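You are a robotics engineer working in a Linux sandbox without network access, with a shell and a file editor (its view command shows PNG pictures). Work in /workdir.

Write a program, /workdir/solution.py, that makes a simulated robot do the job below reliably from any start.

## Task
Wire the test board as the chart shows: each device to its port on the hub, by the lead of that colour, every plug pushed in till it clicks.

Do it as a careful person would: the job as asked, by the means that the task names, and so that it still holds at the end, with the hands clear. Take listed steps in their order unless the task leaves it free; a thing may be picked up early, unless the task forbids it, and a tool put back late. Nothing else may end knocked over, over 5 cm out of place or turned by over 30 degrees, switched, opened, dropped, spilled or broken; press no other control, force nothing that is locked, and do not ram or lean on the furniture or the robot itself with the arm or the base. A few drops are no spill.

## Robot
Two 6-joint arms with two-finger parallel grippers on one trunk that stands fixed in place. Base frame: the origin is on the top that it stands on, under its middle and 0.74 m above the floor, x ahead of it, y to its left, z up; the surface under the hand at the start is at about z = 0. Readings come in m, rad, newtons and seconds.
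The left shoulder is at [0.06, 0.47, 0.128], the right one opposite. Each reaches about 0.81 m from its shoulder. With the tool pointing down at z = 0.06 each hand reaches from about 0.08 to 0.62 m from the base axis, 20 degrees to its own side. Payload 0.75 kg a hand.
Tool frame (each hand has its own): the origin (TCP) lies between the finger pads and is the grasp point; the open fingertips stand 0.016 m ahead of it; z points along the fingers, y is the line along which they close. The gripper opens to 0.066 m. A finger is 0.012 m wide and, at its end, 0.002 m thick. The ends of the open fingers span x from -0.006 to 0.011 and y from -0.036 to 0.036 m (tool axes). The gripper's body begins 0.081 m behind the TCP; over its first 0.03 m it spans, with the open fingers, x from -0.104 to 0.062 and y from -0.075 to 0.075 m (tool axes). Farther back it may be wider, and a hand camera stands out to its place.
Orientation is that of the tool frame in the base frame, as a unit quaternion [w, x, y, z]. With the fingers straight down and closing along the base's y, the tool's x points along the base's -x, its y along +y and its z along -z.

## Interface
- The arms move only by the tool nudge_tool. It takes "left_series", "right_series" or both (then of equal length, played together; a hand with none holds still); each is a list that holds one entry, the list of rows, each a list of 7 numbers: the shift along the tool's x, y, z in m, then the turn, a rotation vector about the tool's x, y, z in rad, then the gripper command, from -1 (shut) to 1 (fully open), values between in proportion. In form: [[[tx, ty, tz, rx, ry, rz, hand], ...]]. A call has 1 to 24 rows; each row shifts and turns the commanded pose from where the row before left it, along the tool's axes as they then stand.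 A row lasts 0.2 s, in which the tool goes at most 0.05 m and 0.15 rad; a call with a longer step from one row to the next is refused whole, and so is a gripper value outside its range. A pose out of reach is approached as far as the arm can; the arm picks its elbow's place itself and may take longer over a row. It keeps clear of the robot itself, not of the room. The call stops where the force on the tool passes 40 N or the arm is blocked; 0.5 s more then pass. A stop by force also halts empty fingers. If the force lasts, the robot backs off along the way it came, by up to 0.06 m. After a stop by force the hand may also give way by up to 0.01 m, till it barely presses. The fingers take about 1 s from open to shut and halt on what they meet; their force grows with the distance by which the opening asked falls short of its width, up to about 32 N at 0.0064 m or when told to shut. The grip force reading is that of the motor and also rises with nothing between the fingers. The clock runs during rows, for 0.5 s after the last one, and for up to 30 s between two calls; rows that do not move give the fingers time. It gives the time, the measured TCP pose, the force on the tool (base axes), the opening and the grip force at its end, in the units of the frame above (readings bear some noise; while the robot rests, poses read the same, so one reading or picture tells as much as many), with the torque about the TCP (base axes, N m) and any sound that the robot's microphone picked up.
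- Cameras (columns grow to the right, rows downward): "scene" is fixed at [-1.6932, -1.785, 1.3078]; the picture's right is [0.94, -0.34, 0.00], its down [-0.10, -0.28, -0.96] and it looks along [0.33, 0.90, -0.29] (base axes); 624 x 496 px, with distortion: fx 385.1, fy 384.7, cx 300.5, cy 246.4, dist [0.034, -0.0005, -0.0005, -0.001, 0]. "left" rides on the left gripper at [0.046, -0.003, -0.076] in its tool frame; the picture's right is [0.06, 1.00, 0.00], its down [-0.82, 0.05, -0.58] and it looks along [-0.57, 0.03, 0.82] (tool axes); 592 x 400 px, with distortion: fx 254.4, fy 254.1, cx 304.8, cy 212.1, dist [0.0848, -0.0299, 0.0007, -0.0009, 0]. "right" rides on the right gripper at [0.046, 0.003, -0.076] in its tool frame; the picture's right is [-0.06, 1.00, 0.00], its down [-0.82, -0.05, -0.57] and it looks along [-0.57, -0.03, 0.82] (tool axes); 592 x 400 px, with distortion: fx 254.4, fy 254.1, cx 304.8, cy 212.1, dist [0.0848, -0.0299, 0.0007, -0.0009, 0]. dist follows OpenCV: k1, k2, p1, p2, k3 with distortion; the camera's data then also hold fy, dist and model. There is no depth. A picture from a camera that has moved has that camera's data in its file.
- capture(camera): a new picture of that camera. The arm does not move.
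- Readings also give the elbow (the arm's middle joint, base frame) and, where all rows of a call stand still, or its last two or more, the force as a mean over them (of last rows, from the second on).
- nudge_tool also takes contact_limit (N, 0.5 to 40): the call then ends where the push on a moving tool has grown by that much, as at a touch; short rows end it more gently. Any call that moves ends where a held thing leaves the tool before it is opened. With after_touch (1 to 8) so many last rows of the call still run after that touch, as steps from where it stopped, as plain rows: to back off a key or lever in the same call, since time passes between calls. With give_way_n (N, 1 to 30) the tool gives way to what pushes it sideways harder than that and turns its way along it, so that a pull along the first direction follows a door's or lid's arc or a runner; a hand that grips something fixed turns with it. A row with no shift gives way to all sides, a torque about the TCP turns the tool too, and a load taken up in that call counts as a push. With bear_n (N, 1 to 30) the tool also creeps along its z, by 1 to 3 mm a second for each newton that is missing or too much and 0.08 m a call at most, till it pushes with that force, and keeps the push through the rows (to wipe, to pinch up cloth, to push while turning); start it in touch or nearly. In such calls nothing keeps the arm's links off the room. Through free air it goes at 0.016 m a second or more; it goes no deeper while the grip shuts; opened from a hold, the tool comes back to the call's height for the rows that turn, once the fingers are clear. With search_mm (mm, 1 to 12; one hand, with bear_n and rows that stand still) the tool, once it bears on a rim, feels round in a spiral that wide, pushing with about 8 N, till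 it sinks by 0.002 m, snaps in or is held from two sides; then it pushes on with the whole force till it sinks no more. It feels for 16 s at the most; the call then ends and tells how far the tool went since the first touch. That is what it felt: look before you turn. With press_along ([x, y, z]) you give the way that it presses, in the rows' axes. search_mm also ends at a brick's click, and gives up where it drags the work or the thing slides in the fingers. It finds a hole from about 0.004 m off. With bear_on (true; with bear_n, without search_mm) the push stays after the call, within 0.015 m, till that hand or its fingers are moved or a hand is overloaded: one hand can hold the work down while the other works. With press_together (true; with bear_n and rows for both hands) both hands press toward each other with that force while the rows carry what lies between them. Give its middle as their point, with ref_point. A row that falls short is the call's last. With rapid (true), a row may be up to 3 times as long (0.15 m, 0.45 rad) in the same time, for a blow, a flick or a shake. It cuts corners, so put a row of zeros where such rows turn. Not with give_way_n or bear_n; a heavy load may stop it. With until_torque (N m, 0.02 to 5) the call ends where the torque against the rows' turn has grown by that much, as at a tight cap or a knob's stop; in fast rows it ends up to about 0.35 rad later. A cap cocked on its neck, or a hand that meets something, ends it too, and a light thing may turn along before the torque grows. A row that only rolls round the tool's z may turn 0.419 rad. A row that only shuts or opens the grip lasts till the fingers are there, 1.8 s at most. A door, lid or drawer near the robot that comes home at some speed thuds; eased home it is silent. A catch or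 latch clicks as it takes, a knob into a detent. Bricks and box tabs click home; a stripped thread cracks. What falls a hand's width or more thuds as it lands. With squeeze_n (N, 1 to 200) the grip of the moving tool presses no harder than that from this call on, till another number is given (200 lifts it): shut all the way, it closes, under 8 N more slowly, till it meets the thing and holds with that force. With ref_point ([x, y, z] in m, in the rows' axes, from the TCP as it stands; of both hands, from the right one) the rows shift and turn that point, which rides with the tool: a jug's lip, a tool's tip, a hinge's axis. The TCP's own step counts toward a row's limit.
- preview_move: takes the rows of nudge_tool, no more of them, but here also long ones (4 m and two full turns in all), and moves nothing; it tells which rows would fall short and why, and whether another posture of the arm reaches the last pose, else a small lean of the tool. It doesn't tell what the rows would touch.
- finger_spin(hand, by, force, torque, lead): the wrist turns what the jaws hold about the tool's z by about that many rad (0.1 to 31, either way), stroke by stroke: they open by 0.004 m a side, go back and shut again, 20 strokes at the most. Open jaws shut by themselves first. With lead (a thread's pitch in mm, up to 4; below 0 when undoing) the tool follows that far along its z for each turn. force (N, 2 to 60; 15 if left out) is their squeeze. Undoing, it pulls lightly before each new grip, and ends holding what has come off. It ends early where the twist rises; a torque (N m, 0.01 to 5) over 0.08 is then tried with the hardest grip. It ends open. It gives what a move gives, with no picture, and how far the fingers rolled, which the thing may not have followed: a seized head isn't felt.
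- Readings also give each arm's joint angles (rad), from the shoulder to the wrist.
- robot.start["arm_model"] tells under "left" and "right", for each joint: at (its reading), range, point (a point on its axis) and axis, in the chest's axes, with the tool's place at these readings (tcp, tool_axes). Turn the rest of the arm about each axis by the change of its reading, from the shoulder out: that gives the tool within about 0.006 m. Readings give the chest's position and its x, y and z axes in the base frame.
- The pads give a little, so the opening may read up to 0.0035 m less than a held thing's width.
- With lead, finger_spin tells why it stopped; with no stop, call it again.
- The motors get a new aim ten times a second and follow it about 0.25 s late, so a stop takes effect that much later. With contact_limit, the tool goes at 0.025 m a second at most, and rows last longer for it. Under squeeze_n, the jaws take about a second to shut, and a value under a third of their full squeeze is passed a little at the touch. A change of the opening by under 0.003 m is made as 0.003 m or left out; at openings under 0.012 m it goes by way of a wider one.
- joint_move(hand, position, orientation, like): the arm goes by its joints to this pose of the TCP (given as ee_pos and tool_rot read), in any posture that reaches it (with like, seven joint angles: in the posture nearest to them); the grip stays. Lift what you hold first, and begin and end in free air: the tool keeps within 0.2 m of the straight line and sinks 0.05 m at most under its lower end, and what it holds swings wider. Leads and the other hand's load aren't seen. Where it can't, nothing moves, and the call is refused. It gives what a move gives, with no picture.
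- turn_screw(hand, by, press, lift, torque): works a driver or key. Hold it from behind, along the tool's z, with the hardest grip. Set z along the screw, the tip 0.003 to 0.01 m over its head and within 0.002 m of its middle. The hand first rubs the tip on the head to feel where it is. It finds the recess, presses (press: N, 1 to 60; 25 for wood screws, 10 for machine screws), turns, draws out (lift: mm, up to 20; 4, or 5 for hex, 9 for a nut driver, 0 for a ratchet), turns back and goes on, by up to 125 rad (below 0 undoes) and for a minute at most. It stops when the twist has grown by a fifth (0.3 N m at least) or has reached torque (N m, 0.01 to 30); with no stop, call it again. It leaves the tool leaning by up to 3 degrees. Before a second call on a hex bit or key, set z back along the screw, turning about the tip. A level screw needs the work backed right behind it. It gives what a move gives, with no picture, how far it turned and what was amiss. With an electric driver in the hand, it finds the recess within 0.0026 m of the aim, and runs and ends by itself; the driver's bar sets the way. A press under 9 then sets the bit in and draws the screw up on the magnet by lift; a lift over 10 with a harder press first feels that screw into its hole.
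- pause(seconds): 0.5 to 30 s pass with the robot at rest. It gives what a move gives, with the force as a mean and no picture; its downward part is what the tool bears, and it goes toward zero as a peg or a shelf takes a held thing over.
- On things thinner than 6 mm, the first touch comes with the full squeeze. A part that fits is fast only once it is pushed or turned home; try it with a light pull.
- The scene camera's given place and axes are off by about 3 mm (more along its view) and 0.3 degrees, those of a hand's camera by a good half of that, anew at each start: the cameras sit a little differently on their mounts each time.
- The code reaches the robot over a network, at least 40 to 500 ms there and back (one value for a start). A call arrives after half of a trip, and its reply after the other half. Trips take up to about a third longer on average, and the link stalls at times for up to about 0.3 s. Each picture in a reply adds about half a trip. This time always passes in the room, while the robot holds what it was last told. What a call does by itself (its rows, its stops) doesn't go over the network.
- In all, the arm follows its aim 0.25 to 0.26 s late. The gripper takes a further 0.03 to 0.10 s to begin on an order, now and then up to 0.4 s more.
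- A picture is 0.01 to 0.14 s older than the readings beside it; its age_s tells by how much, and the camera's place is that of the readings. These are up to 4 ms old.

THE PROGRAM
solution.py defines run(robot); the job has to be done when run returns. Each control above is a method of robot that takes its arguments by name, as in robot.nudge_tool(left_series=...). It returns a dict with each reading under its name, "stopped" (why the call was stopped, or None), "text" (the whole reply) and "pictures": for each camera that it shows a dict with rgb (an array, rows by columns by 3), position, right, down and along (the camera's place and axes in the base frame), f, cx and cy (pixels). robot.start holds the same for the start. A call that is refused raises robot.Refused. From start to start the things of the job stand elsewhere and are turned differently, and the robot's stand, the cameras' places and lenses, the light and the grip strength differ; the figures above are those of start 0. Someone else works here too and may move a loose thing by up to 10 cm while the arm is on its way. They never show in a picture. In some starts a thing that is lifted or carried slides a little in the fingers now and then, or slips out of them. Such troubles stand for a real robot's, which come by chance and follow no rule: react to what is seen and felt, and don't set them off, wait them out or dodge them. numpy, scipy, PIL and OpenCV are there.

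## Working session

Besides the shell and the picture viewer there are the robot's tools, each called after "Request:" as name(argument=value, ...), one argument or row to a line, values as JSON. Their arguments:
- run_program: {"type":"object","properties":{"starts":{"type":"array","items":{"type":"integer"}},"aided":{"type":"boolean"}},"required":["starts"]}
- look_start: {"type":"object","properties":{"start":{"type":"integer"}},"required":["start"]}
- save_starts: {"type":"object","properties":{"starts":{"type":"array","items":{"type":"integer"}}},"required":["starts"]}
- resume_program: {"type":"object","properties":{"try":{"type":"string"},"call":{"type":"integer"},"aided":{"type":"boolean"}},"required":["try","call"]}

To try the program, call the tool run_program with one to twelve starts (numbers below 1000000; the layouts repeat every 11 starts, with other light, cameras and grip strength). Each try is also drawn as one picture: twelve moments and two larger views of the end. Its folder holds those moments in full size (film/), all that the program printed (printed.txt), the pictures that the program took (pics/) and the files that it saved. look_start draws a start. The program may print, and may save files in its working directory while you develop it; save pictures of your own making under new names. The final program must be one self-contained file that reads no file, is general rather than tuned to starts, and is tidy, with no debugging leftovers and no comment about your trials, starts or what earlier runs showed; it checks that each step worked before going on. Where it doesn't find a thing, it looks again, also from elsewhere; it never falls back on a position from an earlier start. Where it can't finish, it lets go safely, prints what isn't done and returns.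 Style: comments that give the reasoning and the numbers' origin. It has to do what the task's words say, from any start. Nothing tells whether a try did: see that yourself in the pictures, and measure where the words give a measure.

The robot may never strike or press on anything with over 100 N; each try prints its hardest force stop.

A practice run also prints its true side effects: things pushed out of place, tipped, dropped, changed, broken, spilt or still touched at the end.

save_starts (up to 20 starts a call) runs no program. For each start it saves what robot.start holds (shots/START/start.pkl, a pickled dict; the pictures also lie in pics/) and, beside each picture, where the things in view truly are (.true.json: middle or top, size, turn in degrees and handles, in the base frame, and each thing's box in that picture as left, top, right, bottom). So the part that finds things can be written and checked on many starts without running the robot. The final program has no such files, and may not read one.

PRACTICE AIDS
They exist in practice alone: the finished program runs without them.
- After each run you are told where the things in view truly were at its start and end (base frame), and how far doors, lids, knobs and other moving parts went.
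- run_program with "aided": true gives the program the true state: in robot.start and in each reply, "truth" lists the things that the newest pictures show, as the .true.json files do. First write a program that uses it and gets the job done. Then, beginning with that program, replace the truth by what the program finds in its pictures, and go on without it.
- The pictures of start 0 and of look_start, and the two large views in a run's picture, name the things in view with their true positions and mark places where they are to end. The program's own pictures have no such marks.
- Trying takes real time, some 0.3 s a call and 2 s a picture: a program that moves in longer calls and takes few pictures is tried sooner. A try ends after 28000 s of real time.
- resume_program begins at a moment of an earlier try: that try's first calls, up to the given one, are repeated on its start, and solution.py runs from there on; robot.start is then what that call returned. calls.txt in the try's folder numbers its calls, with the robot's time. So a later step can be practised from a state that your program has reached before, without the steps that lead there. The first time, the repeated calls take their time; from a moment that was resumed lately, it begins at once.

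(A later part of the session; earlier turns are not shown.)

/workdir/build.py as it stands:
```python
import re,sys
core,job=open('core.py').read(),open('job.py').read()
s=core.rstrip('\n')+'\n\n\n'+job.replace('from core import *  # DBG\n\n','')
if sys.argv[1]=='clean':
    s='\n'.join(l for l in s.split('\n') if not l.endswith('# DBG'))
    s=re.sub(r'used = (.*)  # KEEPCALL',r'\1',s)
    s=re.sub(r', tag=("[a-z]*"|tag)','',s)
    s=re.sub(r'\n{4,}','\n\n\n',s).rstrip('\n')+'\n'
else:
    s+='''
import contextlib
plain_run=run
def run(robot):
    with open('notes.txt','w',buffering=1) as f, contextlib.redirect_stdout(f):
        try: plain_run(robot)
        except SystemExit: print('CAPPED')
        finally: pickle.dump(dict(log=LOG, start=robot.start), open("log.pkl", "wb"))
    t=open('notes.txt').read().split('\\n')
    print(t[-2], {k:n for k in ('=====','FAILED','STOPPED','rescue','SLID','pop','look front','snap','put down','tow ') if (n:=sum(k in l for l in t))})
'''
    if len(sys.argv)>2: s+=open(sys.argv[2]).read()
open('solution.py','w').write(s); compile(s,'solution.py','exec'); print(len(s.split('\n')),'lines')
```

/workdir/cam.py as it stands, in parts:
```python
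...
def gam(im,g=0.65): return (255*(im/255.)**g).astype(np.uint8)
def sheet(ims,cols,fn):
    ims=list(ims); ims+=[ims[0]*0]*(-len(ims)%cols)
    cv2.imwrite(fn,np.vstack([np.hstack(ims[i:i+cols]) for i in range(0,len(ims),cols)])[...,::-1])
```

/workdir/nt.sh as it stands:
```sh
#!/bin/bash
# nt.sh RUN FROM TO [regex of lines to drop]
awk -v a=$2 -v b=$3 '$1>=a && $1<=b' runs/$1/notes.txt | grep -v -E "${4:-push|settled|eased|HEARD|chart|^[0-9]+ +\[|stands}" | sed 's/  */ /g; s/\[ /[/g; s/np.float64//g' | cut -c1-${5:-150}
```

Request:
run_program(
  starts=[200,201,202,203,204,205,206,207,208,209,210],
  aided=false,
)

```text
start 200: the program ran to its end; ended at 871 s after 397 calls; force stops 0; side effects: none; picture: runs/035_start200/film.png
truly, at the start (base frame, m): red plug middle [0.258, 0.374, 0.007], turned -77.0 degrees; red plug middle [0.277, 0.314, 0.007], turned -81.0 degrees; yellow plug middle [0.267, 0.255, 0.007], turned -119.0 degrees; yellow plug middle [0.231, 0.208, 0.007], turned -122.0 degrees; blue lead middle [0.242, 0.178, 0.003]; blue plug middle [0.344, 0.213, 0.007], turned -116.0 degrees; blue plug middle [0.317, 0.157, 0.007], turned -116.0 degrees; purple lead middle [0.205, -0.047, 0.003]; purple plug middle [0.3, -0.007, 0.007], turned -85.0 degrees; purple plug middle [0.305, -0.069, 0.007], turned -85.0 degrees; white lead middle [0.174, -0.128, 0.003]; white plug middle [0.273, -0.105, 0.007], turned -94.0 degrees; white plug middle [0.268, -0.167, 0.007], turned -94.0 degrees; orange lead middle [0.185, -0.228, 0.003]; orange plug middle [0.285, -0.248, 0.007], turned -119.0 degrees; orange plug middle [0.255, -0.302, 0.007], turned -119.0 degrees
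truly, at the end (base frame, m): red lead middle [0.301, 0.275, 0.027]; red plug middle [0.381, 0.38, 0.04], turned -90.0 degrees; yellow lead middle [0.299, 0.203, 0.025]; yellow plug middle [0.383, 0.302, 0.04], turned -90.0 degrees; blue lead middle [0.302, 0.15, 0.022]; blue plug middle [0.383, 0.232, 0.04], turned -90.0 degrees; purple lead middle [0.294, -0.049, 0.02]; purple plug middle [0.383, 0.033, 0.04], turned -90.0 degrees; white lead middle [0.294, -0.119, 0.022]; white plug middle [0.381, -0.035, 0.04], turned -90.0 degrees; orange lead middle [0.299, -0.171, 0.026]; orange plug middle [0.381, -0.274, 0.041], turned -90.0 degrees
All leads are plugged in as the chart shows.

start 201: the program ran to its end; ended at 928 s after 417 calls; force stops 0; side effects: none; picture: runs/035_start201/film.png
truly, at the start (base frame, m): yellow lead middle [0.13, 0.079, 0.003]; blue lead middle [0.121, -0.022, 0.003]; blue plug middle [0.223, -0.041, 0.007], turned -83.0 degrees; purple lead middle [0.125, -0.117, 0.003]; white plug middle [0.231, -0.282, 0.007], turned -93.0 degrees; white plug middle [0.228, -0.344, 0.007], turned -93.0 degrees; orange lead middle [-0.026, -0.318, 0.003]; orange plug middle [0.072, -0.291, 0.007], turned -92.0 degrees; wiring chart middle [0.522, -0.162, 0.133], turned -89.0 degrees
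truly, at the end (base frame, m): red lead middle [0.201, 0.125, 0.028]; red plug middle [0.281, 0.23, 0.041], turned -90.0 degrees; yellow lead middle [0.199, 0.052, 0.024]; yellow plug middle [0.283, 0.152, 0.04], turned -90.0 degrees; yellow plug middle [0.283, -0.049, 0.04], turned -90.0 degrees; blue lead middle [0.226, -0.004, 0.043]; blue plug middle [0.282, 0.081, 0.04], turned -87.0 degrees; purple lead middle [0.193, -0.199, 0.022]; purple plug middle [0.283, -0.117, 0.04], turned -90.0 degrees; purple plug middle [0.283, -0.282, 0.04], turned -90.0 degrees; white lead middle [0.195, -0.268, 0.021]; white plug middle [0.281, -0.185, 0.04], turned -90.0 degrees; white plug middle [0.281, -0.352, 0.04], turned -90.0 degrees; orange lead middle [0.199, -0.322, 0.026]; orange plug middle [0.281, -0.219, 0.041], turned -89.0 degrees; orange plug middle [0.281, -0.424, 0.04], turned -91.0 degrees
All leads are plugged in as the chart shows.

start 202: the program ran to its end; ended at 969 s after 413 calls; force stops 0; side effects: none; picture: runs/035_start202/film.png
truly, at the start (base frame, m): red lead middle [0.355, 0.307, 0.003]; yellow lead middle [0.255, 0.152, 0.003]; yellow plug middle [0.356, 0.175, 0.007], turned -95.0 degrees; yellow plug middle [0.351, 0.113, 0.007], turned -95.0 degrees; blue lead middle [0.249, -0.014, 0.004]; blue plug middle [0.348, 0.014, 0.007], turned -92.0 degrees; blue plug middle [0.347, -0.048, 0.007], turned -92.0 degrees; purple lead middle [0.35, -0.039, 0.003]; purple plug middle [0.448, -0.006, 0.007], turned -89.0 degrees; purple plug middle [0.449, -0.068, 0.007], turned -89.0 degrees; white lead middle [0.263, -0.172, 0.003]; white plug middle [0.361, -0.198, 0.007], turned -123.0 degrees; white plug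 middle [0.328, -0.25, 0.007], turned -123.0 degrees; orange lead middle [0.281, -0.373, 0.003]; orange plug middle [0.379, -0.347, 0.007], turned -93.0 degrees; orange plug middle [0.376, -0.409, 0.007], turned -93.0 degrees
truly, at the end (base frame, m): red lead middle [0.4, 0.175, 0.027]; red plug middle [0.481, 0.28, 0.04], turned -90.0 degrees; yellow lead middle [0.399, 0.103, 0.024]; yellow plug middle [0.483, 0.202, 0.04], turned -90.0 degrees; yellow plug middle [0.483, 0.001, 0.04], turned -90.0 degrees; blue lead middle [0.388, 0.084, 0.02]; blue plug middle [0.483, 0.132, 0.04], turned -90.0 degrees; purple lead middle [0.393, -0.15, 0.025]; purple plug middle [0.483, -0.067, 0.04], turned -90.0 degrees; purple plug middle [0.483, -0.232, 0.04], turned -90.0 degrees; white lead middle [0.394, -0.218, 0.021]; white plug middle [0.481, -0.135, 0.04], turned -90.0 degrees; white plug middle [0.481, -0.302, 0.04], turned -90.0 degrees; orange lead middle [0.399, -0.271, 0.025]; orange plug middle [0.481, -0.169, 0.04], turned -90.0 degrees; orange plug middle [0.481, -0.374, 0.04], turned -90.0 degrees
All leads are plugged in as the chart shows.

start 203: the program ran to its end; ended at 638 s after 313 calls; force stops 0; side effects: none; picture: runs/035_start203/film.png
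truly, at the start (base frame, m): red lead middle [0.137, 0.321, 0.003]; red plug middle [0.221, 0.378, 0.007], turned -74.0 degrees; red plug middle [0.238, 0.318, 0.007], turned -74.0 degrees; yellow lead middle [0.158, 0.205, 0.003]; yellow plug middle [0.25, 0.251, 0.007], turned -81.0 degrees; yellow plug middle [0.26, 0.19, 0.007], turned -81.0 degrees; blue lead middle [0.155, 0.083, 0.003]; blue plug middle [0.25, 0.121, 0.007], turned -85.0 degrees; blue plug middle [0.255, 0.059, 0.007], turned -85.0 degrees; purple lead middle [0.12, -0.039, 0.003]; purple plug middle [0.219, -0.011, 0.007], turned -92.0 degrees; purple plug middle [0.218, -0.073, 0.007], turned -92.0 degrees; white lead middle [0.155, -0.172, 0.003]; white plug middle [0.245, -0.123, 0.007], turned -79.0 degrees; white plug middle [0.256, -0.184, 0.007], turned -79.0 degrees; orange lead middle [0.137, -0.288, 0.003]
truly, at the end (base frame, m): red lead middle [0.251, 0.275, 0.025]; red plug middle [0.331, 0.38, 0.04], turned -90.0 degrees; red plug middle [0.331, 0.169, 0.04], turned -91.0 degrees; yellow lead middle [0.249, 0.201, 0.021]; yellow plug middle [0.333, 0.302, 0.04], turned -88.0 degrees; yellow plug middle [0.333, 0.101, 0.04], turned -90.0 degrees; blue lead middle [0.237, 0.184, 0.022]; blue plug middle [0.333, 0.232, 0.04], turned -90.0 degrees; blue plug middle [0.333, 0.135, 0.04], turned -90.0 degrees; purple lead middle [0.244, -0.049, 0.02]; purple plug middle [0.333, 0.033, 0.04], turned -90.0 degrees; purple plug middle [0.333, -0.132, 0.04], turned -90.0 degrees; white lead middle [0.244, -0.118, 0.022]; white plug middle [0.331, -0.035, 0.04], turned -90.0 degrees; white plug middle [0.331, -0.202, 0.04], turned -90.0 degrees; orange lead middle [0.249, -0.171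, 0.027]
All leads are plugged in as the chart shows.

start 204: the program ran to its end; ended at 730 s after 307 calls; force stops 0; side effects: none; picture: runs/035_start204/film.png
truly, at the start (base frame, m): red lead middle [0.341, 0.274, 0.003]; red plug middle [0.428, 0.326, 0.007], turned -77.0 degrees; red plug middle [0.443, 0.266, 0.007], turned -77.0 degrees; yellow lead middle [0.338, 0.165, 0.003]; yellow plug middle [0.441, 0.179, 0.007], turned -100.0 degrees; yellow plug middle [0.43, 0.118, 0.007], turned -100.0 degrees; blue lead middle [0.333, -0.015, 0.003]; blue plug middle [0.411, 0.054, 0.007], turned -66.0 degrees; blue plug middle [0.436, -0.003, 0.007], turned -66.0 degrees; purple lead middle [0.268, -0.125, 0.003]; purple plug middle [0.367, -0.097, 0.007], turned -92.0 degrees; purple plug middle [0.365, -0.159, 0.007], turned -92.0 degrees; white lead middle [0.332, -0.198, 0.003]; white plug middle [0.437, -0.202, 0.007], turned -117.0 degrees; white plug middle [0.409, -0.258, 0.007], turned -117.0 degrees; orange lead middle [0.311, -0.382, 0.003]
truly, at the end (base frame, m): red lead middle [0.401, 0.175, 0.025]; red plug middle [0.481, 0.28, 0.04], turned -90.0 degrees; yellow lead middle [0.399, 0.103, 0.023]; yellow plug middle [0.483, 0.202, 0.04], turned -90.0 degrees; blue lead middle [0.42, 0.051, 0.039]; blue plug middle [0.482, 0.131, 0.04], turned -87.0 degrees; purple lead middle [0.393, -0.149, 0.023]; purple plug middle [0.483, -0.067, 0.04], turned -90.0 degrees; purple plug middle [0.483, -0.232, 0.04], turned -90.0 degrees; white lead middle [0.394, -0.224, 0.021]; white plug middle [0.481, -0.135, 0.04], turned -90.0 degrees; white plug middle [0.481, -0.302, 0.04], turned -90.0 degrees; orange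 lead middle [0.399, -0.271, 0.026]; orange plug middle [0.481, -0.169, 0.04], turned -90.0 degrees; orange plug middle [0.481, -0.374, 0.039], turned -90.0 degrees
All leads are plugged in as the chart shows.

start 205: the program ran to its end; ended at 872 s after 360 calls; force stops 0; side effects: none; picture: runs/035_start205/film.png
truly, at the start (base frame, m): blue plug middle [0.236, 0.083, 0.007], turned -91.0 degrees; blue plug middle [0.236, 0.021, 0.007], turned -91.0 degrees; purple lead middle [0.187, -0.055, 0.003]; purple plug middle [0.287, -0.029, 0.007], turned -93.0 degrees; purple plug middle [0.284, -0.091, 0.007], turned -93.0 degrees; white lead middle [0.081, -0.233, 0.003]; orange lead middle [0.127, -0.245, 0.004]; orange plug middle [0.225, -0.268, 0.007], turned -121.0 degrees; wiring chart middle [0.565, -0.016, 0.133], turned -90.0 degrees
truly, at the end (base frame, m): red lead middle [0.251, 0.226, 0.024]; red plug middle [0.331, 0.33, 0.041], turned -90.0 degrees; yellow lead middle [0.249, 0.152, 0.024]; yellow plug middle [0.333, 0.252, 0.04], turned -89.0 degrees; blue lead middle [0.237, 0.134, 0.023]; blue plug middle [0.333, 0.182, 0.04], turned -90.0 degrees; purple lead middle [0.244, -0.099, 0.02]; purple plug middle [0.333, -0.182, 0.04], turned -90.0 degrees; white lead middle [0.243, -0.169, 0.022]; white plug middle [0.331, -0.085, 0.04], turned -90.0 degrees; white plug middle [0.331, -0.252, 0.04], turned -90.0 degrees; orange lead middle [0.249, -0.222, 0.027]; orange plug middle [0.331, -0.119, 0.041], turned -90.0 degrees; orange plug middle [0.331, -0.324, 0.04], turned -90.0 degrees
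All leads are plugged in as the chart shows.

start 206: the program ran to its end; ended at 693 s after 316 calls; force stops 0; side effects: none; picture: runs/035_start206/film.png
truly, at the start (base frame, m): red lead middle [0.253, 0.33, 0.003]; red plug middle [0.354, 0.345, 0.007], turned -99.0 degrees; red plug middle [0.344, 0.284, 0.007], turned -99.0 degrees; yellow plug middle [0.248, 0.199, 0.007], turned -109.0 degrees; yellow plug middle [0.227, 0.14, 0.007], turned -109.0 degrees; blue lead middle [0.195, 0.042, 0.003]; blue plug middle [0.295, 0.068, 0.007], turned -93.0 degrees; blue plug middle [0.292, 0.006, 0.007], turned -93.0 degrees; purple lead middle [0.228, -0.052, 0.003]; purple plug middle [0.331, -0.042, 0.007], turned -102.0 degrees; purple plug middle [0.318, -0.102, 0.007], turned -102.0 degrees; orange lead middle [0.23, -0.228, 0.003]; orange plug middle [0.336, -0.212, 0.007], turned -121.0 degrees; orange plug middle [0.304, -0.265, 0.007], turned -121.0 degrees; wiring chart middle [0.641, 0.04, 0.133], turned -90.0 degrees
truly, at the end (base frame, m): red lead middle [0.301, 0.225, 0.025]; red plug middle [0.381, 0.33, 0.04], turned -90.0 degrees; yellow lead middle [0.3, 0.152, 0.022]; yellow plug middle [0.383, 0.252, 0.04], turned -90.0 degrees; blue plug middle [0.383, 0.182, 0.04], turned -90.0 degrees; purple lead middle [0.293, -0.098, 0.022]; white lead middle [0.293, -0.168, 0.022]; white plug middle [0.381, -0.085, 0.04], turned -90.0 degrees; orange lead middle [0.303, -0.231, 0.025]; orange plug middle [0.381, -0.119, 0.04], turned -89.0 degrees; orange plug middle [0.381, -0.324, 0.04], turned -90.0 degrees
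All leads are plugged in as the chart shows.

start 207: the program ran to its end; ended at 703 s after 305 calls; force stops 0; side effects: none; picture: runs/035_start207/film.png
truly, at the start (base frame, m): red lead middle [0.283, 0.356, 0.003]; red plug middle [0.376, 0.397, 0.007], turned -84.0 degrees; red plug middle [0.382, 0.335, 0.007], turned -84.0 degrees; yellow lead middle [0.226, 0.167, 0.003]; yellow plug middle [0.327, 0.19, 0.007], turned -95.0 degrees; yellow plug middle [0.321, 0.128, 0.007], turned -95.0 degrees; blue lead middle [0.297, 0.151, 0.004]; blue plug middle [0.401, 0.165, 0.007], turned -101.0 degrees; blue plug middle [0.389, 0.104, 0.007], turned -101.0 degrees; purple lead middle [0.234, -0.038, 0.003]; purple plug middle [0.337, -0.03, 0.007], turned -103.0 degrees; purple plug middle [0.324, -0.09, 0.007], turned -103.0 degrees; white lead middle [0.252, -0.212, 0.003]; white plug middle [0.339, -0.16, 0.007], turned -77.0 degrees; white plug middle [0.353, -0.22, 0.007], turned -77.0 degrees; orange lead middle [0.304, -0.396, 0.003]
truly, at the end (base frame, m): red lead middle [0.35, 0.225, 0.027]; red plug middle [0.431, 0.33, 0.04], turned -90.0 degrees; yellow lead middle [0.349, 0.152, 0.024]; yellow plug middle [0.433, 0.252, 0.04], turned -90.0 degrees; blue lead middle [0.338, 0.132, 0.02]; blue plug middle [0.433, 0.182, 0.04], turned -90.0 degrees; purple lead middle [0.344, -0.099, 0.02]; purple plug middle [0.433, -0.182, 0.04], turned -90.0 degrees; white lead middle [0.344, -0.168, 0.022]; white plug middle [0.431, -0.252, 0.04], turned -90.0 degrees; orange lead middle [0.349, -0.221, 0.025]; orange plug middle [0.431, -0.119, 0.04], turned -90.0 degrees; orange plug middle [0.431, -0.324, 0.04],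 turned -90.0 degrees
All leads are plugged in as the chart shows.

start 208: the program ran to its end; ended at 727 s after 316 calls; force stops 0; side effects: none; picture: runs/035_start208/film.png
truly, at the start (base frame, m): red lead middle [0.205, 0.238, 0.003]; red plug middle [0.306, 0.247, 0.007], turned -103.0 degrees; red plug middle [0.293, 0.187, 0.007], turned -103.0 degrees; yellow lead middle [0.191, 0.107, 0.003]; yellow plug middle [0.293, 0.125, 0.007], turned -97.0 degrees; yellow plug middle [0.285, 0.063, 0.007], turned -97.0 degrees; blue lead middle [0.17, -0.009, 0.003]; blue plug middle [0.27, 0.018, 0.007], turned -92.0 degrees; blue plug middle [0.267, -0.044, 0.007], turned -92.0 degrees; purple lead middle [0.222, -0.128, 0.003]; purple plug middle [0.317, -0.089, 0.007], turned -86.0 degrees; purple plug middle [0.322, -0.151, 0.007], turned -85.0 degrees; white lead middle [0.259, -0.257, 0.003]; white plug middle [0.357, -0.23, 0.007], turned -93.0 degrees; white plug middle [0.354, -0.292, 0.007], turned -93.0 degrees; orange lead middle [0.267, -0.513, 0.003]
truly, at the end (base frame, m): red lead middle [0.3, 0.125, 0.028]; red plug middle [0.381, 0.23, 0.04], turned -90.0 degrees; yellow lead middle [0.299, 0.052, 0.024]; yellow plug middle [0.383, 0.152, 0.04], turned -90.0 degrees; blue lead middle [0.288, 0.034, 0.021]; blue plug middle [0.383, 0.082, 0.04], turned -90.0 degrees; purple lead middle [0.293, -0.2, 0.024]; purple plug middle [0.383, -0.282, 0.04], turned -90.0 degrees; white lead middle [0.294, -0.268, 0.021]; white plug middle [0.381, -0.352, 0.04], turned -90.0 degrees; orange lead middle [0.299, -0.321, 0.025]; orange plug middle [0.381, -0.424, 0.041], turned -91.0 degrees
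All leads are plugged in as the chart shows.

start 209: the program ran to its end; ended at 1064 s after 573 calls; force stops 0; side effects: none; picture: runs/035_start209/film.png
truly, at the start (base frame, m): red lead middle [0.204, 0.331, 0.003]; red plug middle [0.302, 0.359, 0.007], turned -91.0 degrees; red plug middle [0.3, 0.297, 0.007], turned -91.0 degrees; yellow plug middle [0.18, 0.197, 0.007], turned -77.0 degrees; yellow plug middle [0.194, 0.136, 0.007], turned -77.0 degrees; blue lead middle [0.206, 0.113, 0.003]; blue plug middle [0.299, 0.17, 0.007], turned -97.0 degrees; blue plug middle [0.292, 0.108, 0.007], turned -97.0 degrees; purple lead middle [0.117, -0.026, 0.003]; purple plug middle [0.219, -0.042, 0.007], turned -116.0 degrees; purple plug middle [0.192, -0.098, 0.007], turned -116.0 degrees; white lead middle [0.205, -0.144, 0.003]; white plug middle [0.284, -0.072, 0.007], turned -77.0 degrees; white plug middle [0.298, -0.132, 0.007], turned -77.0 degrees; orange plug middle [0.262, -0.329, 0.007], turned -111.0 degrees; orange plug middle [0.24, -0.387, 0.007], turned -111.0 degrees
truly, at the end (base frame, m): red lead middle [0.25, 0.224, 0.026]; red plug middle [0.33, 0.33, 0.04], turned -90.0 degrees; yellow lead middle [0.249, 0.152, 0.025]; yellow plug middle [0.333, 0.252, 0.04], turned -90.0 degrees; blue plug middle [0.333, 0.182, 0.04], turned -90.0 degrees; purple lead middle [0.243, -0.099, 0.023]; purple plug middle [0.333, -0.182, 0.04], turned -90.0 degrees; white lead middle [0.246, -0.179, 0.021]; white plug middle [0.331, -0.085, 0.04], turned -90.0 degrees; white plug middle [0.331, -0.252, 0.04], turned -90.0 degrees; orange lead middle [0.181, -0.327, 0.005]; orange plug middle [0.256, -0.287, 0.007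], turned -81.0 degrees; orange plug middle [0.269, -0.293, 0.022], turned -67.0 degrees
Not done: the orange lead is not home in socket lamp; the orange lead is not home in socket LAMP

start 210: the program ran to its end; ended at 983 s after 620 calls; force stops 0; side effects: none; picture: runs/035_start210/film.png
truly, at the start (base frame, m): red lead middle [0.053, 0.274, 0.003]; yellow lead middle [0.032, 0.159, 0.003]; yellow plug middle [0.127, 0.2, 0.007], turned -84.0 degrees; yellow plug middle [0.133, 0.139, 0.007], turned -84.0 degrees; blue lead middle [0.106, 0.116, 0.003]; blue plug middle [0.204, 0.149, 0.007], turned -119.0 degrees; blue plug middle [0.175, 0.094, 0.007], turned -119.0 degrees; purple lead middle [0.123, -0.039, 0.003]; purple plug middle [0.223, -0.017, 0.007], turned -95.0 degrees; purple plug middle [0.218, -0.079, 0.007], turned -95.0 degrees; white lead middle [0.052, -0.21, 0.003]; white plug middle [0.15, -0.184, 0.007], turned -93.0 degrees; orange plug middle [0.236, -0.216, 0.007], turned -69.0 degrees; wiring chart middle [0.515, -0.134, 0.133], turned -91.0 degrees
truly, at the end (base frame, m): red lead middle [0.201, 0.224, 0.026]; red plug middle [0.281, 0.33, 0.04], turned -90.0 degrees; yellow lead middle [0.199, 0.152, 0.024]; yellow plug middle [0.283, 0.252, 0.04], turned -90.0 degrees; blue plug middle [0.283, 0.182, 0.04], turned -90.0 degrees; purple lead middle [0.193, -0.1, 0.023]; purple plug middle [0.283, -0.182, 0.04], turned -90.0 degrees; white lead middle [0.194, -0.169, 0.021]; white plug middle [0.281, -0.085, 0.04], turned -90.0 degrees; white plug middle [0.281, -0.252, 0.04], turned -90.0 degrees; orange lead middle [0.207, -0.233, 0.021]; orange plug middle [0.281, -0.119, 0.04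], turned -89.0 degrees; orange plug middle [0.28, -0.324, 0.04], turned -89.0 degrees; wiring chart middle [0.515, -0.134, 0.133], turned -91.0 degrees
All leads are plugged in as the chart shows.
```

View /workdir/runs/035_start209/film.png

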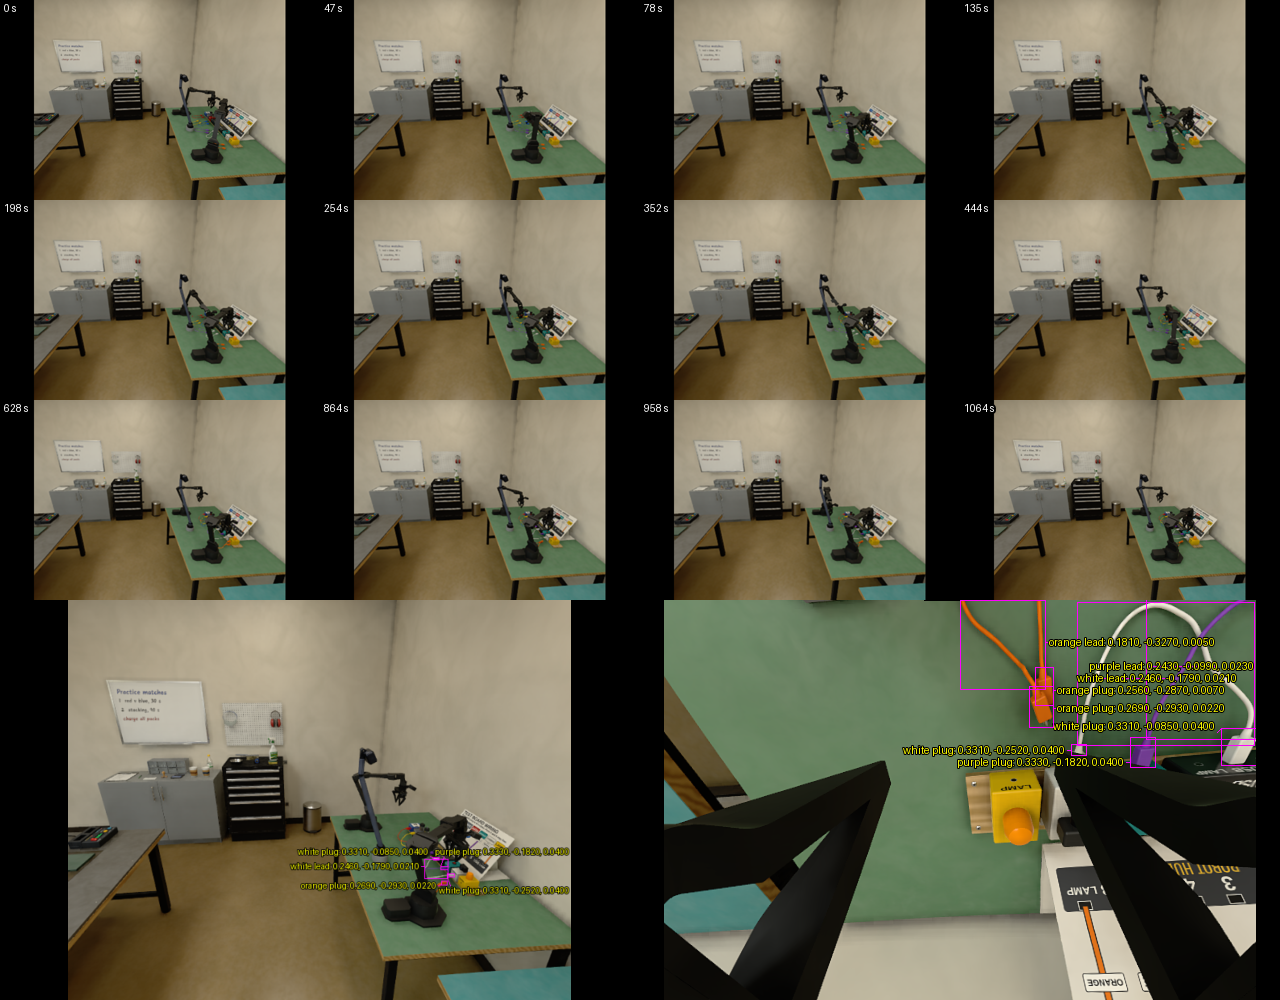

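```bash
cd /workdir && ls runs/035_start209 && ls runs/035_start209/pics | wc -l && ls runs/035_start209/pics | head -5 && head -5 runs/035_start209/calls.txt && cat vw.py e1.py
```

```text
calls.txt
film
film.png
pics
printed.txt
solution.py
332
000_left.json
000_left.png
000_right.json
000_right.png
000_scene.json
1 2.9 s nudge_tool
2 5.1 s nudge_tool
3 5.2 s capture
4 14.7 s nudge_tool
5 14.8 s capture
import pickle,sys
from cam import *
def load(run): return pickle.load(open(f'runs/{run}/log.pkl','rb'))
def looks(D): return [e for e in D['log'] if e['kind']=='look']
if __name__=='__main__':
    D=load(sys.argv[1]); L=looks(D)
    idx=eval(sys.argv[2]); ims=[]
    crop=eval(sys.argv[3]) if len(sys.argv)>3 else (0,0,592,400,1,2)
    x0,y0,x1,y1,z,cols=crop
    for i in idx:
        im=gam(L[i]['pic']['rgb'])[y0:y1,x0:x1][::-1,::-1]
        im=cv2.resize(im,None,fx=z,fy=z,interpolation=cv2.INTER_CUBIC)
        cv2.putText(im,f"{i+1} {L[i]['tag']}",(4,14),0,.5,(255,255,255),1)
        ims.append(im)
    sheet(ims,cols,'v/a.png')
import sys,pickle,warnings; warnings.simplefilter('ignore')
from core import *
from cam import sheet,gam
WIR={"red": ("battery", "POWER"), "yellow": ("drive", "2"), "blue": ("arm", "1"),"purple": ("sensor", "4"), "white": ("camera", "USB"), "orange": ("lamp", "LAMP")}
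COL={s:c for c,v in WIR.items() for s in v}
class Run:
    def __init__(s,name):
        s.D=pickle.load(open(f'runs/{name}/log.pkl','rb')); s.st=s.D['start']
        s.L=[e for e in s.D['log'] if e['kind']=='look']
    def pic(s,i):
        e=s.L[i]; h=e['hand']; p=Picture(e['pic']); p.mask_fingers(inverse(read_pose(s.st,h))@Picture(s.st['pictures'][h]).reading,e['gap']); p.pose=e['pose']; return p
```

```bash
cd /workdir && cat > vp.py <<'EOF'
"""vp.py RUN "[numbers]" [crop]: the pictures of a run without log"""
import sys,glob
from cam import *
from PIL import Image
fs=sorted(glob.glob(f'runs/{sys.argv[1]}/pics/*.png'))
fs=[f for f in fs if not f.split('/')[-1].startswith('000')]
if len(sys.argv)==2: print(len(fs),' '.join(f"{i}:{f.split('/')[-1][:-4]}" for i,f in enumerate(fs))); sys.exit()
x0,y0,x1,y1,z,cols=eval(sys.argv[3]) if len(sys.argv)>3 else (0,0,592,400,0.55,4)
ims=[]
for i in eval(sys.argv[2]):
    im=gam(np.array(Image.open(fs[i]).convert('RGB')))[y0:y1,x0:x1][::-1,::-1]
    im=cv2.resize(im,None,fx=z,fy=z,interpolation=cv2.INTER_AREA if z<1 else cv2.INTER_CUBIC)
    cv2.putText(im,f"{i} {fs[i].split('/')[-1][:-4]}",(4,14),0,.5,(255,255,255),1); ims.append(im)
sheet(ims,cols,'v/a.png')
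EOF
python vp.py 035_start209 | cut -c1-2200; cat runs/035_start209/pics/003_*.json | head -30
```

```text
163 0:004_left 1:007_left 2:010_left 3:012_left 4:017_right 5:021_right 6:024_right 7:026_right 8:029_right 9:032_right 10:035_right 11:039_right 12:042_right 13:046_left 14:049_left 15:052_left 16:055_left 17:058_left 18:065_left 19:084_left 20:087_left 21:093_left 22:106_left 23:109_left 24:114_left 25:129_left 26:131_left 27:134_left 28:140_left 29:154_left 30:158_left 31:164_left 32:176_left 33:178_left 34:181_left 35:187_left 36:201_right 37:204_right 38:209_right 39:226_right 40:228_right 41:234_right 42:246_right 43:248_right 44:253_right 45:268_right 46:270_right 47:277_right 48:292_right 49:304_right 50:313_right 51:327_right 52:329_right 53:332_right 54:341_right 55:343_right 56:345_right 57:347_right 58:351_right 59:353_right 60:355_right 61:358_right 62:360_right 63:362_right 64:364_right 65:378_right 66:380_right 67:383_right 68:385_right 69:387_right 70:391_right 71:393_right 72:396_right 73:398_right 74:400_right 75:402_right 76:405_left 77:407_left 78:409_left 79:413_right 80:415_right 81:417_right 82:419_right 83:422_right 84:424_right 85:426_right 86:429_right 87:432_right 88:436_left 89:438_left 90:441_left 91:443_left 92:445_left 93:448_left 94:451_left 95:454_right 96:456_right 97:458_right 98:461_left 99:463_left 100:466_left 101:469_right 102:471_right 103:473_right 104:475_right 105:478_right 106:480_right 107:482_right 108:485_right 109:488_right 110:491_left 111:494_left 112:497_left 113:499_left 114:501_left 115:504_left 116:507_left 117:510_right 118:512_right 119:514_right 120:517_left 121:519_left 122:521_left 123:525_right 124:527_right 125:529_right 126:531_right 127:534_right 128:536_right 129:538_right 130:541_right 131:544_right 132:547_left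 133:549_left 134:552_left 135:554_left 136:557_left 137:560_left 138:563_left 139:566_right 140:568_right 141:570_right 142:572_right 143:575_right 144:577_right 145:579_right 146:582_right 147:585_right 148:589_left 149:591_left 150:594_left 151:596_left 152:598_left 153:601_left 154:604_left 155:607_right 156:609_right 157:611_right 158:614_left 159:616_left 160:618_left 161:621_right 162:623_rightcat: 'runs/035_start209/pics/003_*.json': No such file or directory
```

```bash
cd /workdir && python vp.py 035_start209 "[9,10,11,12,48,49,50,51,52,53,54,55]"
```

```text
(no output)
```

View /workdir/v/a.png

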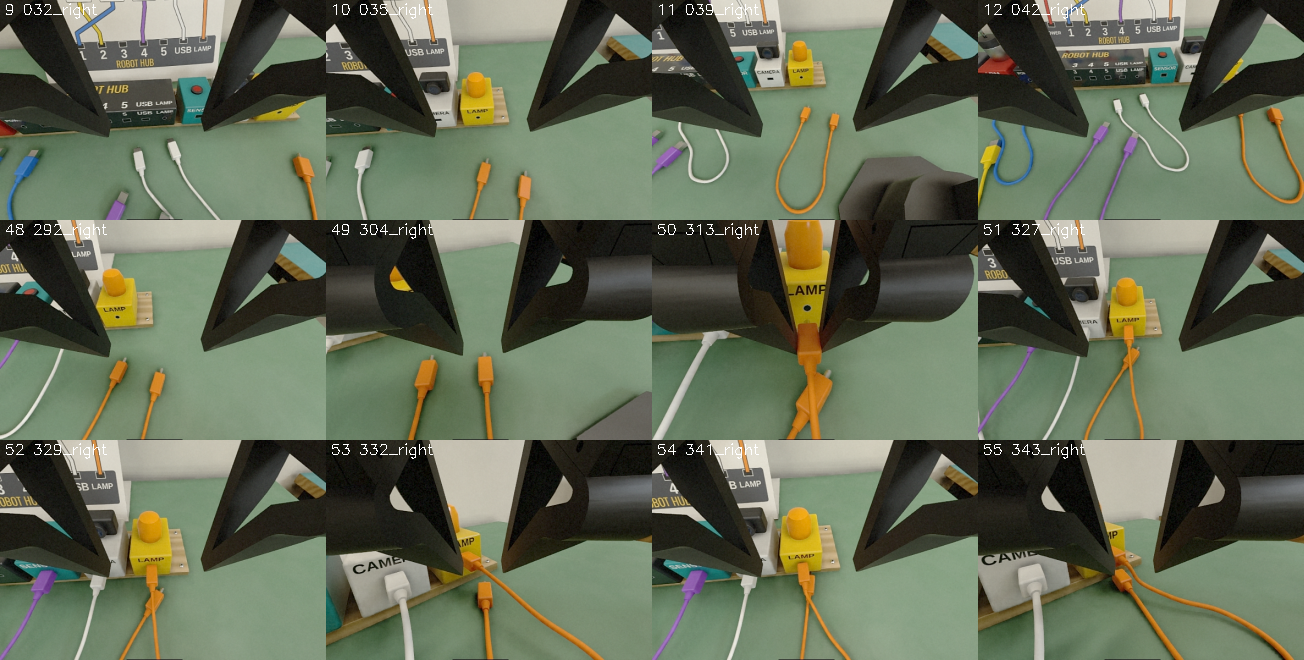

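```bash
cd /workdir && python vp.py 035_start209 "[56,57,58,59,60,61,62,63,64,65,66,67,68,69,70,71]"; sed -n 285,345p runs/035_start209/calls.txt | tr '\n' ';' | sed 's/nudge_tool/n/g'
```

```text
285 584.4 s n;286 585.9 s n;287 586.0 s capture;288 588.6 s n;289 588.7 s capture;290 595.3 s n;291 595.5 s capture;292 597.8 s n;293 600.1 s n;294 601.1 s n;295 602.1 s n;296 603.4 s n;297 604.4 s n;298 605.4 s n;299 609.6 s n;300 609.7 s capture;301 616.7 s n;302 616.8 s capture;303 622.3 s n;304 622.4 s capture;305 626.3 s n;306 626.5 s capture;307 627.6 s preview_move;308 629.4 s n;309 629.6 s capture;310 633.2 s n;311 633.3 s capture;312 635.9 s n;313 636.0 s capture;314 636.8 s preview_move;315 639.3 s n;316 639.4 s capture;317 643.5 s n;318 643.7 s capture;319 651.1 s n;320 651.2 s capture;321 655.3 s n;322 655.5 s capture;323 659.8 s n;324 662.1 s n;325 663.4 s n;326 664.4 s n;327 665.9 s n;328 667.4 s n;329 668.1 s preview_move;330 668.2 s preview_move;331 672.3 s n;332 673.5 s n;333 675.0 s n;334 678.3 s n;335 678.4 s capture;336 680.6 s n;337 680.8 s capture;338 684.1 s preview_move;339 687.2 s n;340 687.4 s capture;341 692.6 s n;342 692.7 s capture;343 696.6 s n;344 696.7 s capture;345 697.9 s preview_move;
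```

View /workdir/v/a.png

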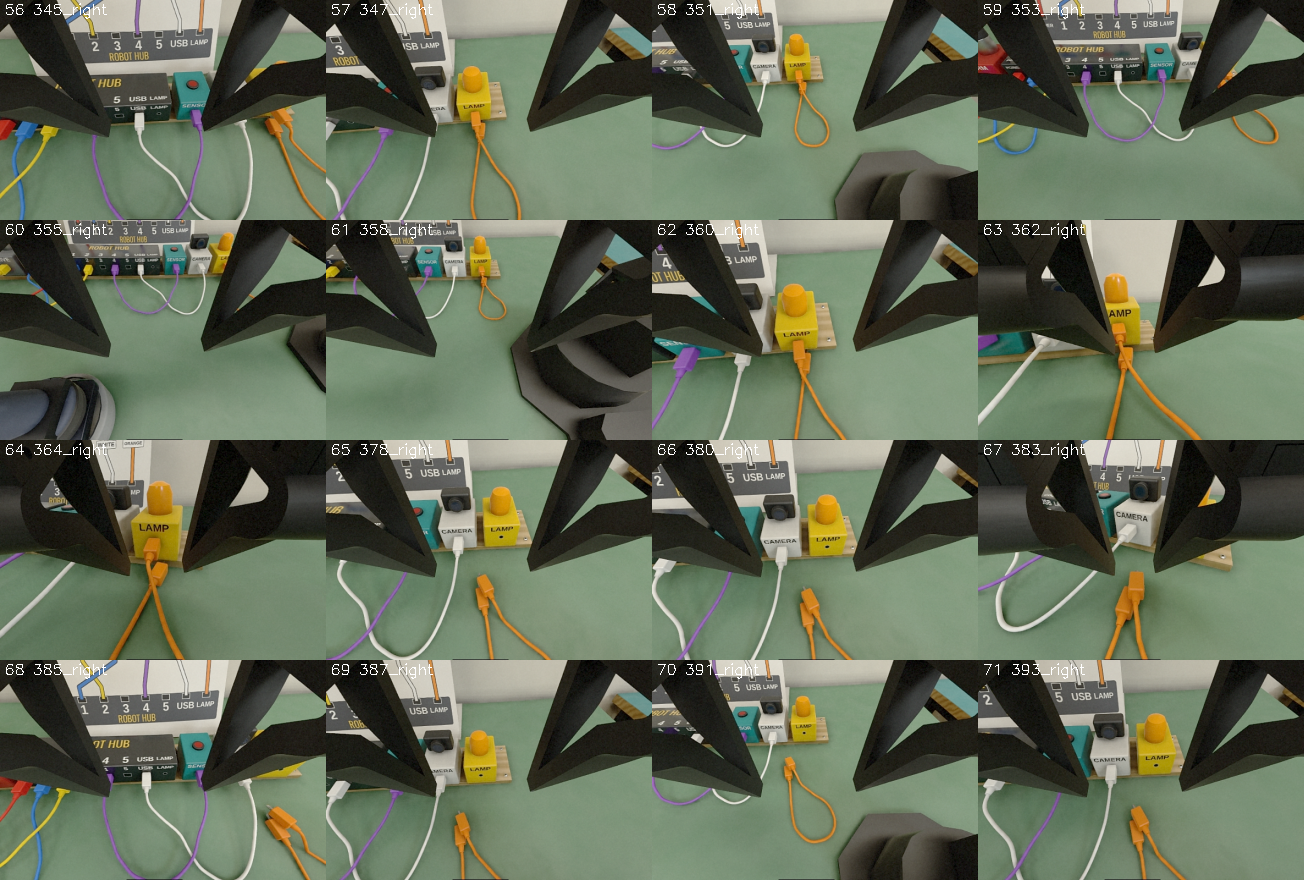

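```bash
cd /workdir && python build.py debug
```

```text
1725 lines
```

Request:
run_program(
  starts=[209],
  aided=true,
)

```text
start 209: the program ran to its end; ended at 719 s after 343 calls; force stops 0; side effects: none; picture: runs/036_start209/film.png
truly, at the start (base frame, m): red lead middle [0.204, 0.331, 0.003]; red plug middle [0.302, 0.359, 0.007], turned -91.0 degrees; red plug middle [0.3, 0.297, 0.007], turned -91.0 degrees; yellow plug middle [0.18, 0.197, 0.007], turned -77.0 degrees; yellow plug middle [0.194, 0.136, 0.007], turned -77.0 degrees; blue lead middle [0.206, 0.113, 0.003]; blue plug middle [0.299, 0.17, 0.007], turned -97.0 degrees; blue plug middle [0.292, 0.108, 0.007], turned -97.0 degrees; purple lead middle [0.117, -0.026, 0.003]; purple plug middle [0.219, -0.042, 0.007], turned -116.0 degrees; purple plug middle [0.192, -0.098, 0.007], turned -116.0 degrees; white lead middle [0.205, -0.144, 0.003]; white plug middle [0.284, -0.072, 0.007], turned -77.0 degrees; white plug middle [0.298, -0.132, 0.007], turned -77.0 degrees; orange plug middle [0.262, -0.329, 0.007], turned -111.0 degrees; orange plug middle [0.24, -0.387, 0.007], turned -111.0 degrees
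truly, at the end (base frame, m): red lead middle [0.25, 0.224, 0.026]; red plug middle [0.331, 0.33, 0.04], turned -90.0 degrees; yellow lead middle [0.25, 0.155, 0.025]; yellow plug middle [0.333, 0.252, 0.04], turned -90.0 degrees; blue plug middle [0.333, 0.182, 0.04], turned -90.0 degrees; purple lead middle [0.243, -0.1, 0.023]; purple plug middle [0.333, -0.017, 0.04], turned -90.0 degrees; purple plug middle [0.333, -0.182, 0.04], turned -90.0 degrees; white lead middle [0.246, -0.179, 0.021]; white plug middle [0.331, -0.085, 0.04], turned -90.0 degrees; white plug middle [0.331, -0.252, 0.04], turned -90.0 degrees; orange lead middle [0.285, -0.208, 0.076]; orange plug middle [0.331, -0.119, 0.04], turned -90.0 degrees; orange plug middle [0.329, -0.323, 0.04], turned -93.0 degrees
All leads are plugged in as the chart shows. {'=====': 15, 'FAILED': 2, 'SLID': 1, 'look front': 13, 'snap': 12, 'put down': 1}
```

```bash
cd /workdir && grep -n "===== orange" runs/036_start209/notes.txt | head; ./nt.sh 036_start209 47 75 "push|eased|HEARD|chart|^[0-9]+ +\[|stands" 170
```

```text
225:52 ===== orange lamp [-105.3 -387.3    6.5    0.9   -0.5  -20. ] 15:49:25
244:56 ===== orange LAMP [ -36.8 -326.1    6.8    0.4   -0.   -34. ] 15:50:22
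251:58 ===== orange LAMP [ -36.8 -326.1    6.8    0.4   -0.   -34. ] 15:50:53
256:61 ===== orange LAMP [ -18.9 -324.2    6.8   -0.1    0.3   -3. ] 15:51:16
47 again [0.1 0.1 -0.1 0.3 0.7 -0.8] 1.0
47 plan right [12. -1. 0. 28. 0.] clutter 0.0 plain 0.0 bend 1.27
47 settled 0 [2.1 0.1 -0.3 -0.5 -0.2 0.3] [0.6 2.1 2.7]
47 settled 0 [1.2 0.5 -0. 0. -0.1 0.1] [0.2 1.1 2.1]
47 grip 0.0139 [2.4 -0.3 12. -0.1 -167. -0.2]
47 back 0 [0.0, 0.0, 0.0, 0.0, 0.0]
48 look front ['4'] [-0. -0.2 -0. 0. 0. -0. ]
48 held [-0.8 0.7 0.3 0.5 0.3 0.6] 0.9 [-1.5 0.7 1.9 -1.1 -3.1 0.2] 0.91 
48 settled 1 [-0.2 -0.1 0.8 -0.1 -0.1 -0.1] [-5.1 -8.8 -1. ]
49 seen purple [-148.4 -111.3 6.1 1.4 -67.2] 0.93
49 ===== purple sensor [-148.4 -111.3 6.1 1.4 -1.6 -67.2] 15:47:16
50 again [0.2 -0.2 -0.2 0.6 0.1 -0.4] 0.96
50 plan right [12. -1. 0. 28. 0.] clutter 0.0 plain 0.0 bend 1.95
50 settled 0 [1.6 1.8 0.7 0.6 -0.4 0.3] [0.3 2. 2.6]
50 settled 0 [0.7 0.3 1. 0.1 -0.3 0.1] [0.3 1.1 2.6]
50 grip 0.0139 [0.9 -0.5 13.8 -0.1 -167.5 0. ]
50 back 0 [0.0, 0.0, 0.0, 0.0, 0.01]
51 look front ['sensor'] [0. -0.1 0.1 0. -0. -0. ]
51 held [-1.4 0.5 0.6 0.5 0.5 1. ] 0.93 [-1.8 0.5 1. 0.6 1.1 1. ] 0.94 
51 settled 1 [0.7 0.6 -0.1 0.2 -0. 0.2] [-0.3 -1.5 0. ]
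52 seen orange [-105.3 -387.3 6.5 0.9 -20. ] 0.99 [-83.3 -329.2 6.6 0.6 -20.2] 1.00
52 ===== orange lamp [-105.3 -387.3 6.5 0.9 -0.5 -20. ] 15:49:25
53 wider ({}, 0)
53 again [-0. -0.2 -0.1 0.1 0.6 -1.1] 1.0
53 plan right [12. -1. 0. 28. 0.] clutter 0.0 plain 0.0 bend 2.32
53 settled 0 [-0.9 1.5 -0.7 0.4 0.1 0.1] [-0.5 2.1 2.8]
53 settled 0 [-0.6 0.5 0.1 0.2 -0.1 -0.5] [0.9 0.7 3.7]
53 grip 0.0139 [-0.1 0. 12.8 -0.7 -167.4 -0.4]
53 back 0 [0.0, 0.0, 0.0, 0.0, 0.0]
54 look front ['lamp'] [-0.1 0.2 -0.2 0. 0. 0. ]
54 held [-0.9 0.6 0.2 0.1 0.2 0.3] 0.91 [-1. 0.6 0.3 0.1 0.4 0.2] 0.91 
54 settled 0 [-1. -0.4 -0.1 0.1 0.3 0.1] [-4.7 -3.5 -0.2]
55 seen orange [-36.8 -326.1 6.8 0.4 -34. ] 0.94
56 ===== orange LAMP [-36.8 -326.1 6.8 0.4 -0. -34. ] 15:50:22
57 again [0.1 -0.4 -0. 0.2 -0.1 -1.7] 0.84
57 plan right [36. -5. 0. 21. 0.] clutter 0.01 plain 0.13 bend 1.94
57 settled 1 [0.6 1.1 0.9 0.4 -0.2 -0. ] [0.2 6.3 -0.2]
57 settled 2 [1.3 5.2 4.7 0.8 -0.9 0.8] [-7.3 2.2 19.9]
57 FAILED ('orange',) the fingers did not get down beside the plug
58 wider ({}, 2)
58 ===== orange LAMP [-36.8 -326.1 6.8 0.4 -0. -34. ] 15:50:53
59 again [-2.6 -5. 0. -0.2 -0.2 -12.1] 0.1
59 FAILED ('orange',) the plug is no longer where it was
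60 seen orange [-18.9 -324.2 6.8 -0.1 -3. ] 0.93
61 wider ({}, 2)
61 ===== orange LAMP [-18.9 -324.2 6.8 -0.1 0.3 -3. ] 15:51:16
62 again [0.3 0.1 0. 0.1 0. 0.2] 0.57
62 plan right [28. 2. 0. 28. 0.] clutter 0.01 plain 0.0 bend 1.88
62 settled 2 [1.3 -4. -1.8 -0.1 0.1 -0.7] [-0.2 -1.2 -5.9]
62 settled 0 [-0.6 -0.4 -0.9 -0.2 0.3 -0. ] [-4.9 -2.9 1.9]
62 grip 0.0139 [4.7 0.1 12.1 -0.2 -152. 0.3]
62 back 0 [0.0, 0.0, 0.02, 0.04, 0.04]
63 look front [] [0. -0. 0. -0. -0. 0.]
63 held [-0.8 0.6 -0.1 -0.3 0.1 -0.5] 0.52 [7.9 2.2 -14.3 0.8 2.7 0.8] 0.6 
63 settled 3 [0.9 -0.7 -0.5 -0.1 -0.1 -0.1] [0.7 -1.2 -0.8]
69 wider ({}, 1)
69 INSPECTED {} open set() unsure set()
```

```bash
cd /workdir && python vw.py 036_start209 "[53,55,56,57,58,60,61,62]" "(150,0,450,260,1.1,4)"
```

```text
(no output)
```

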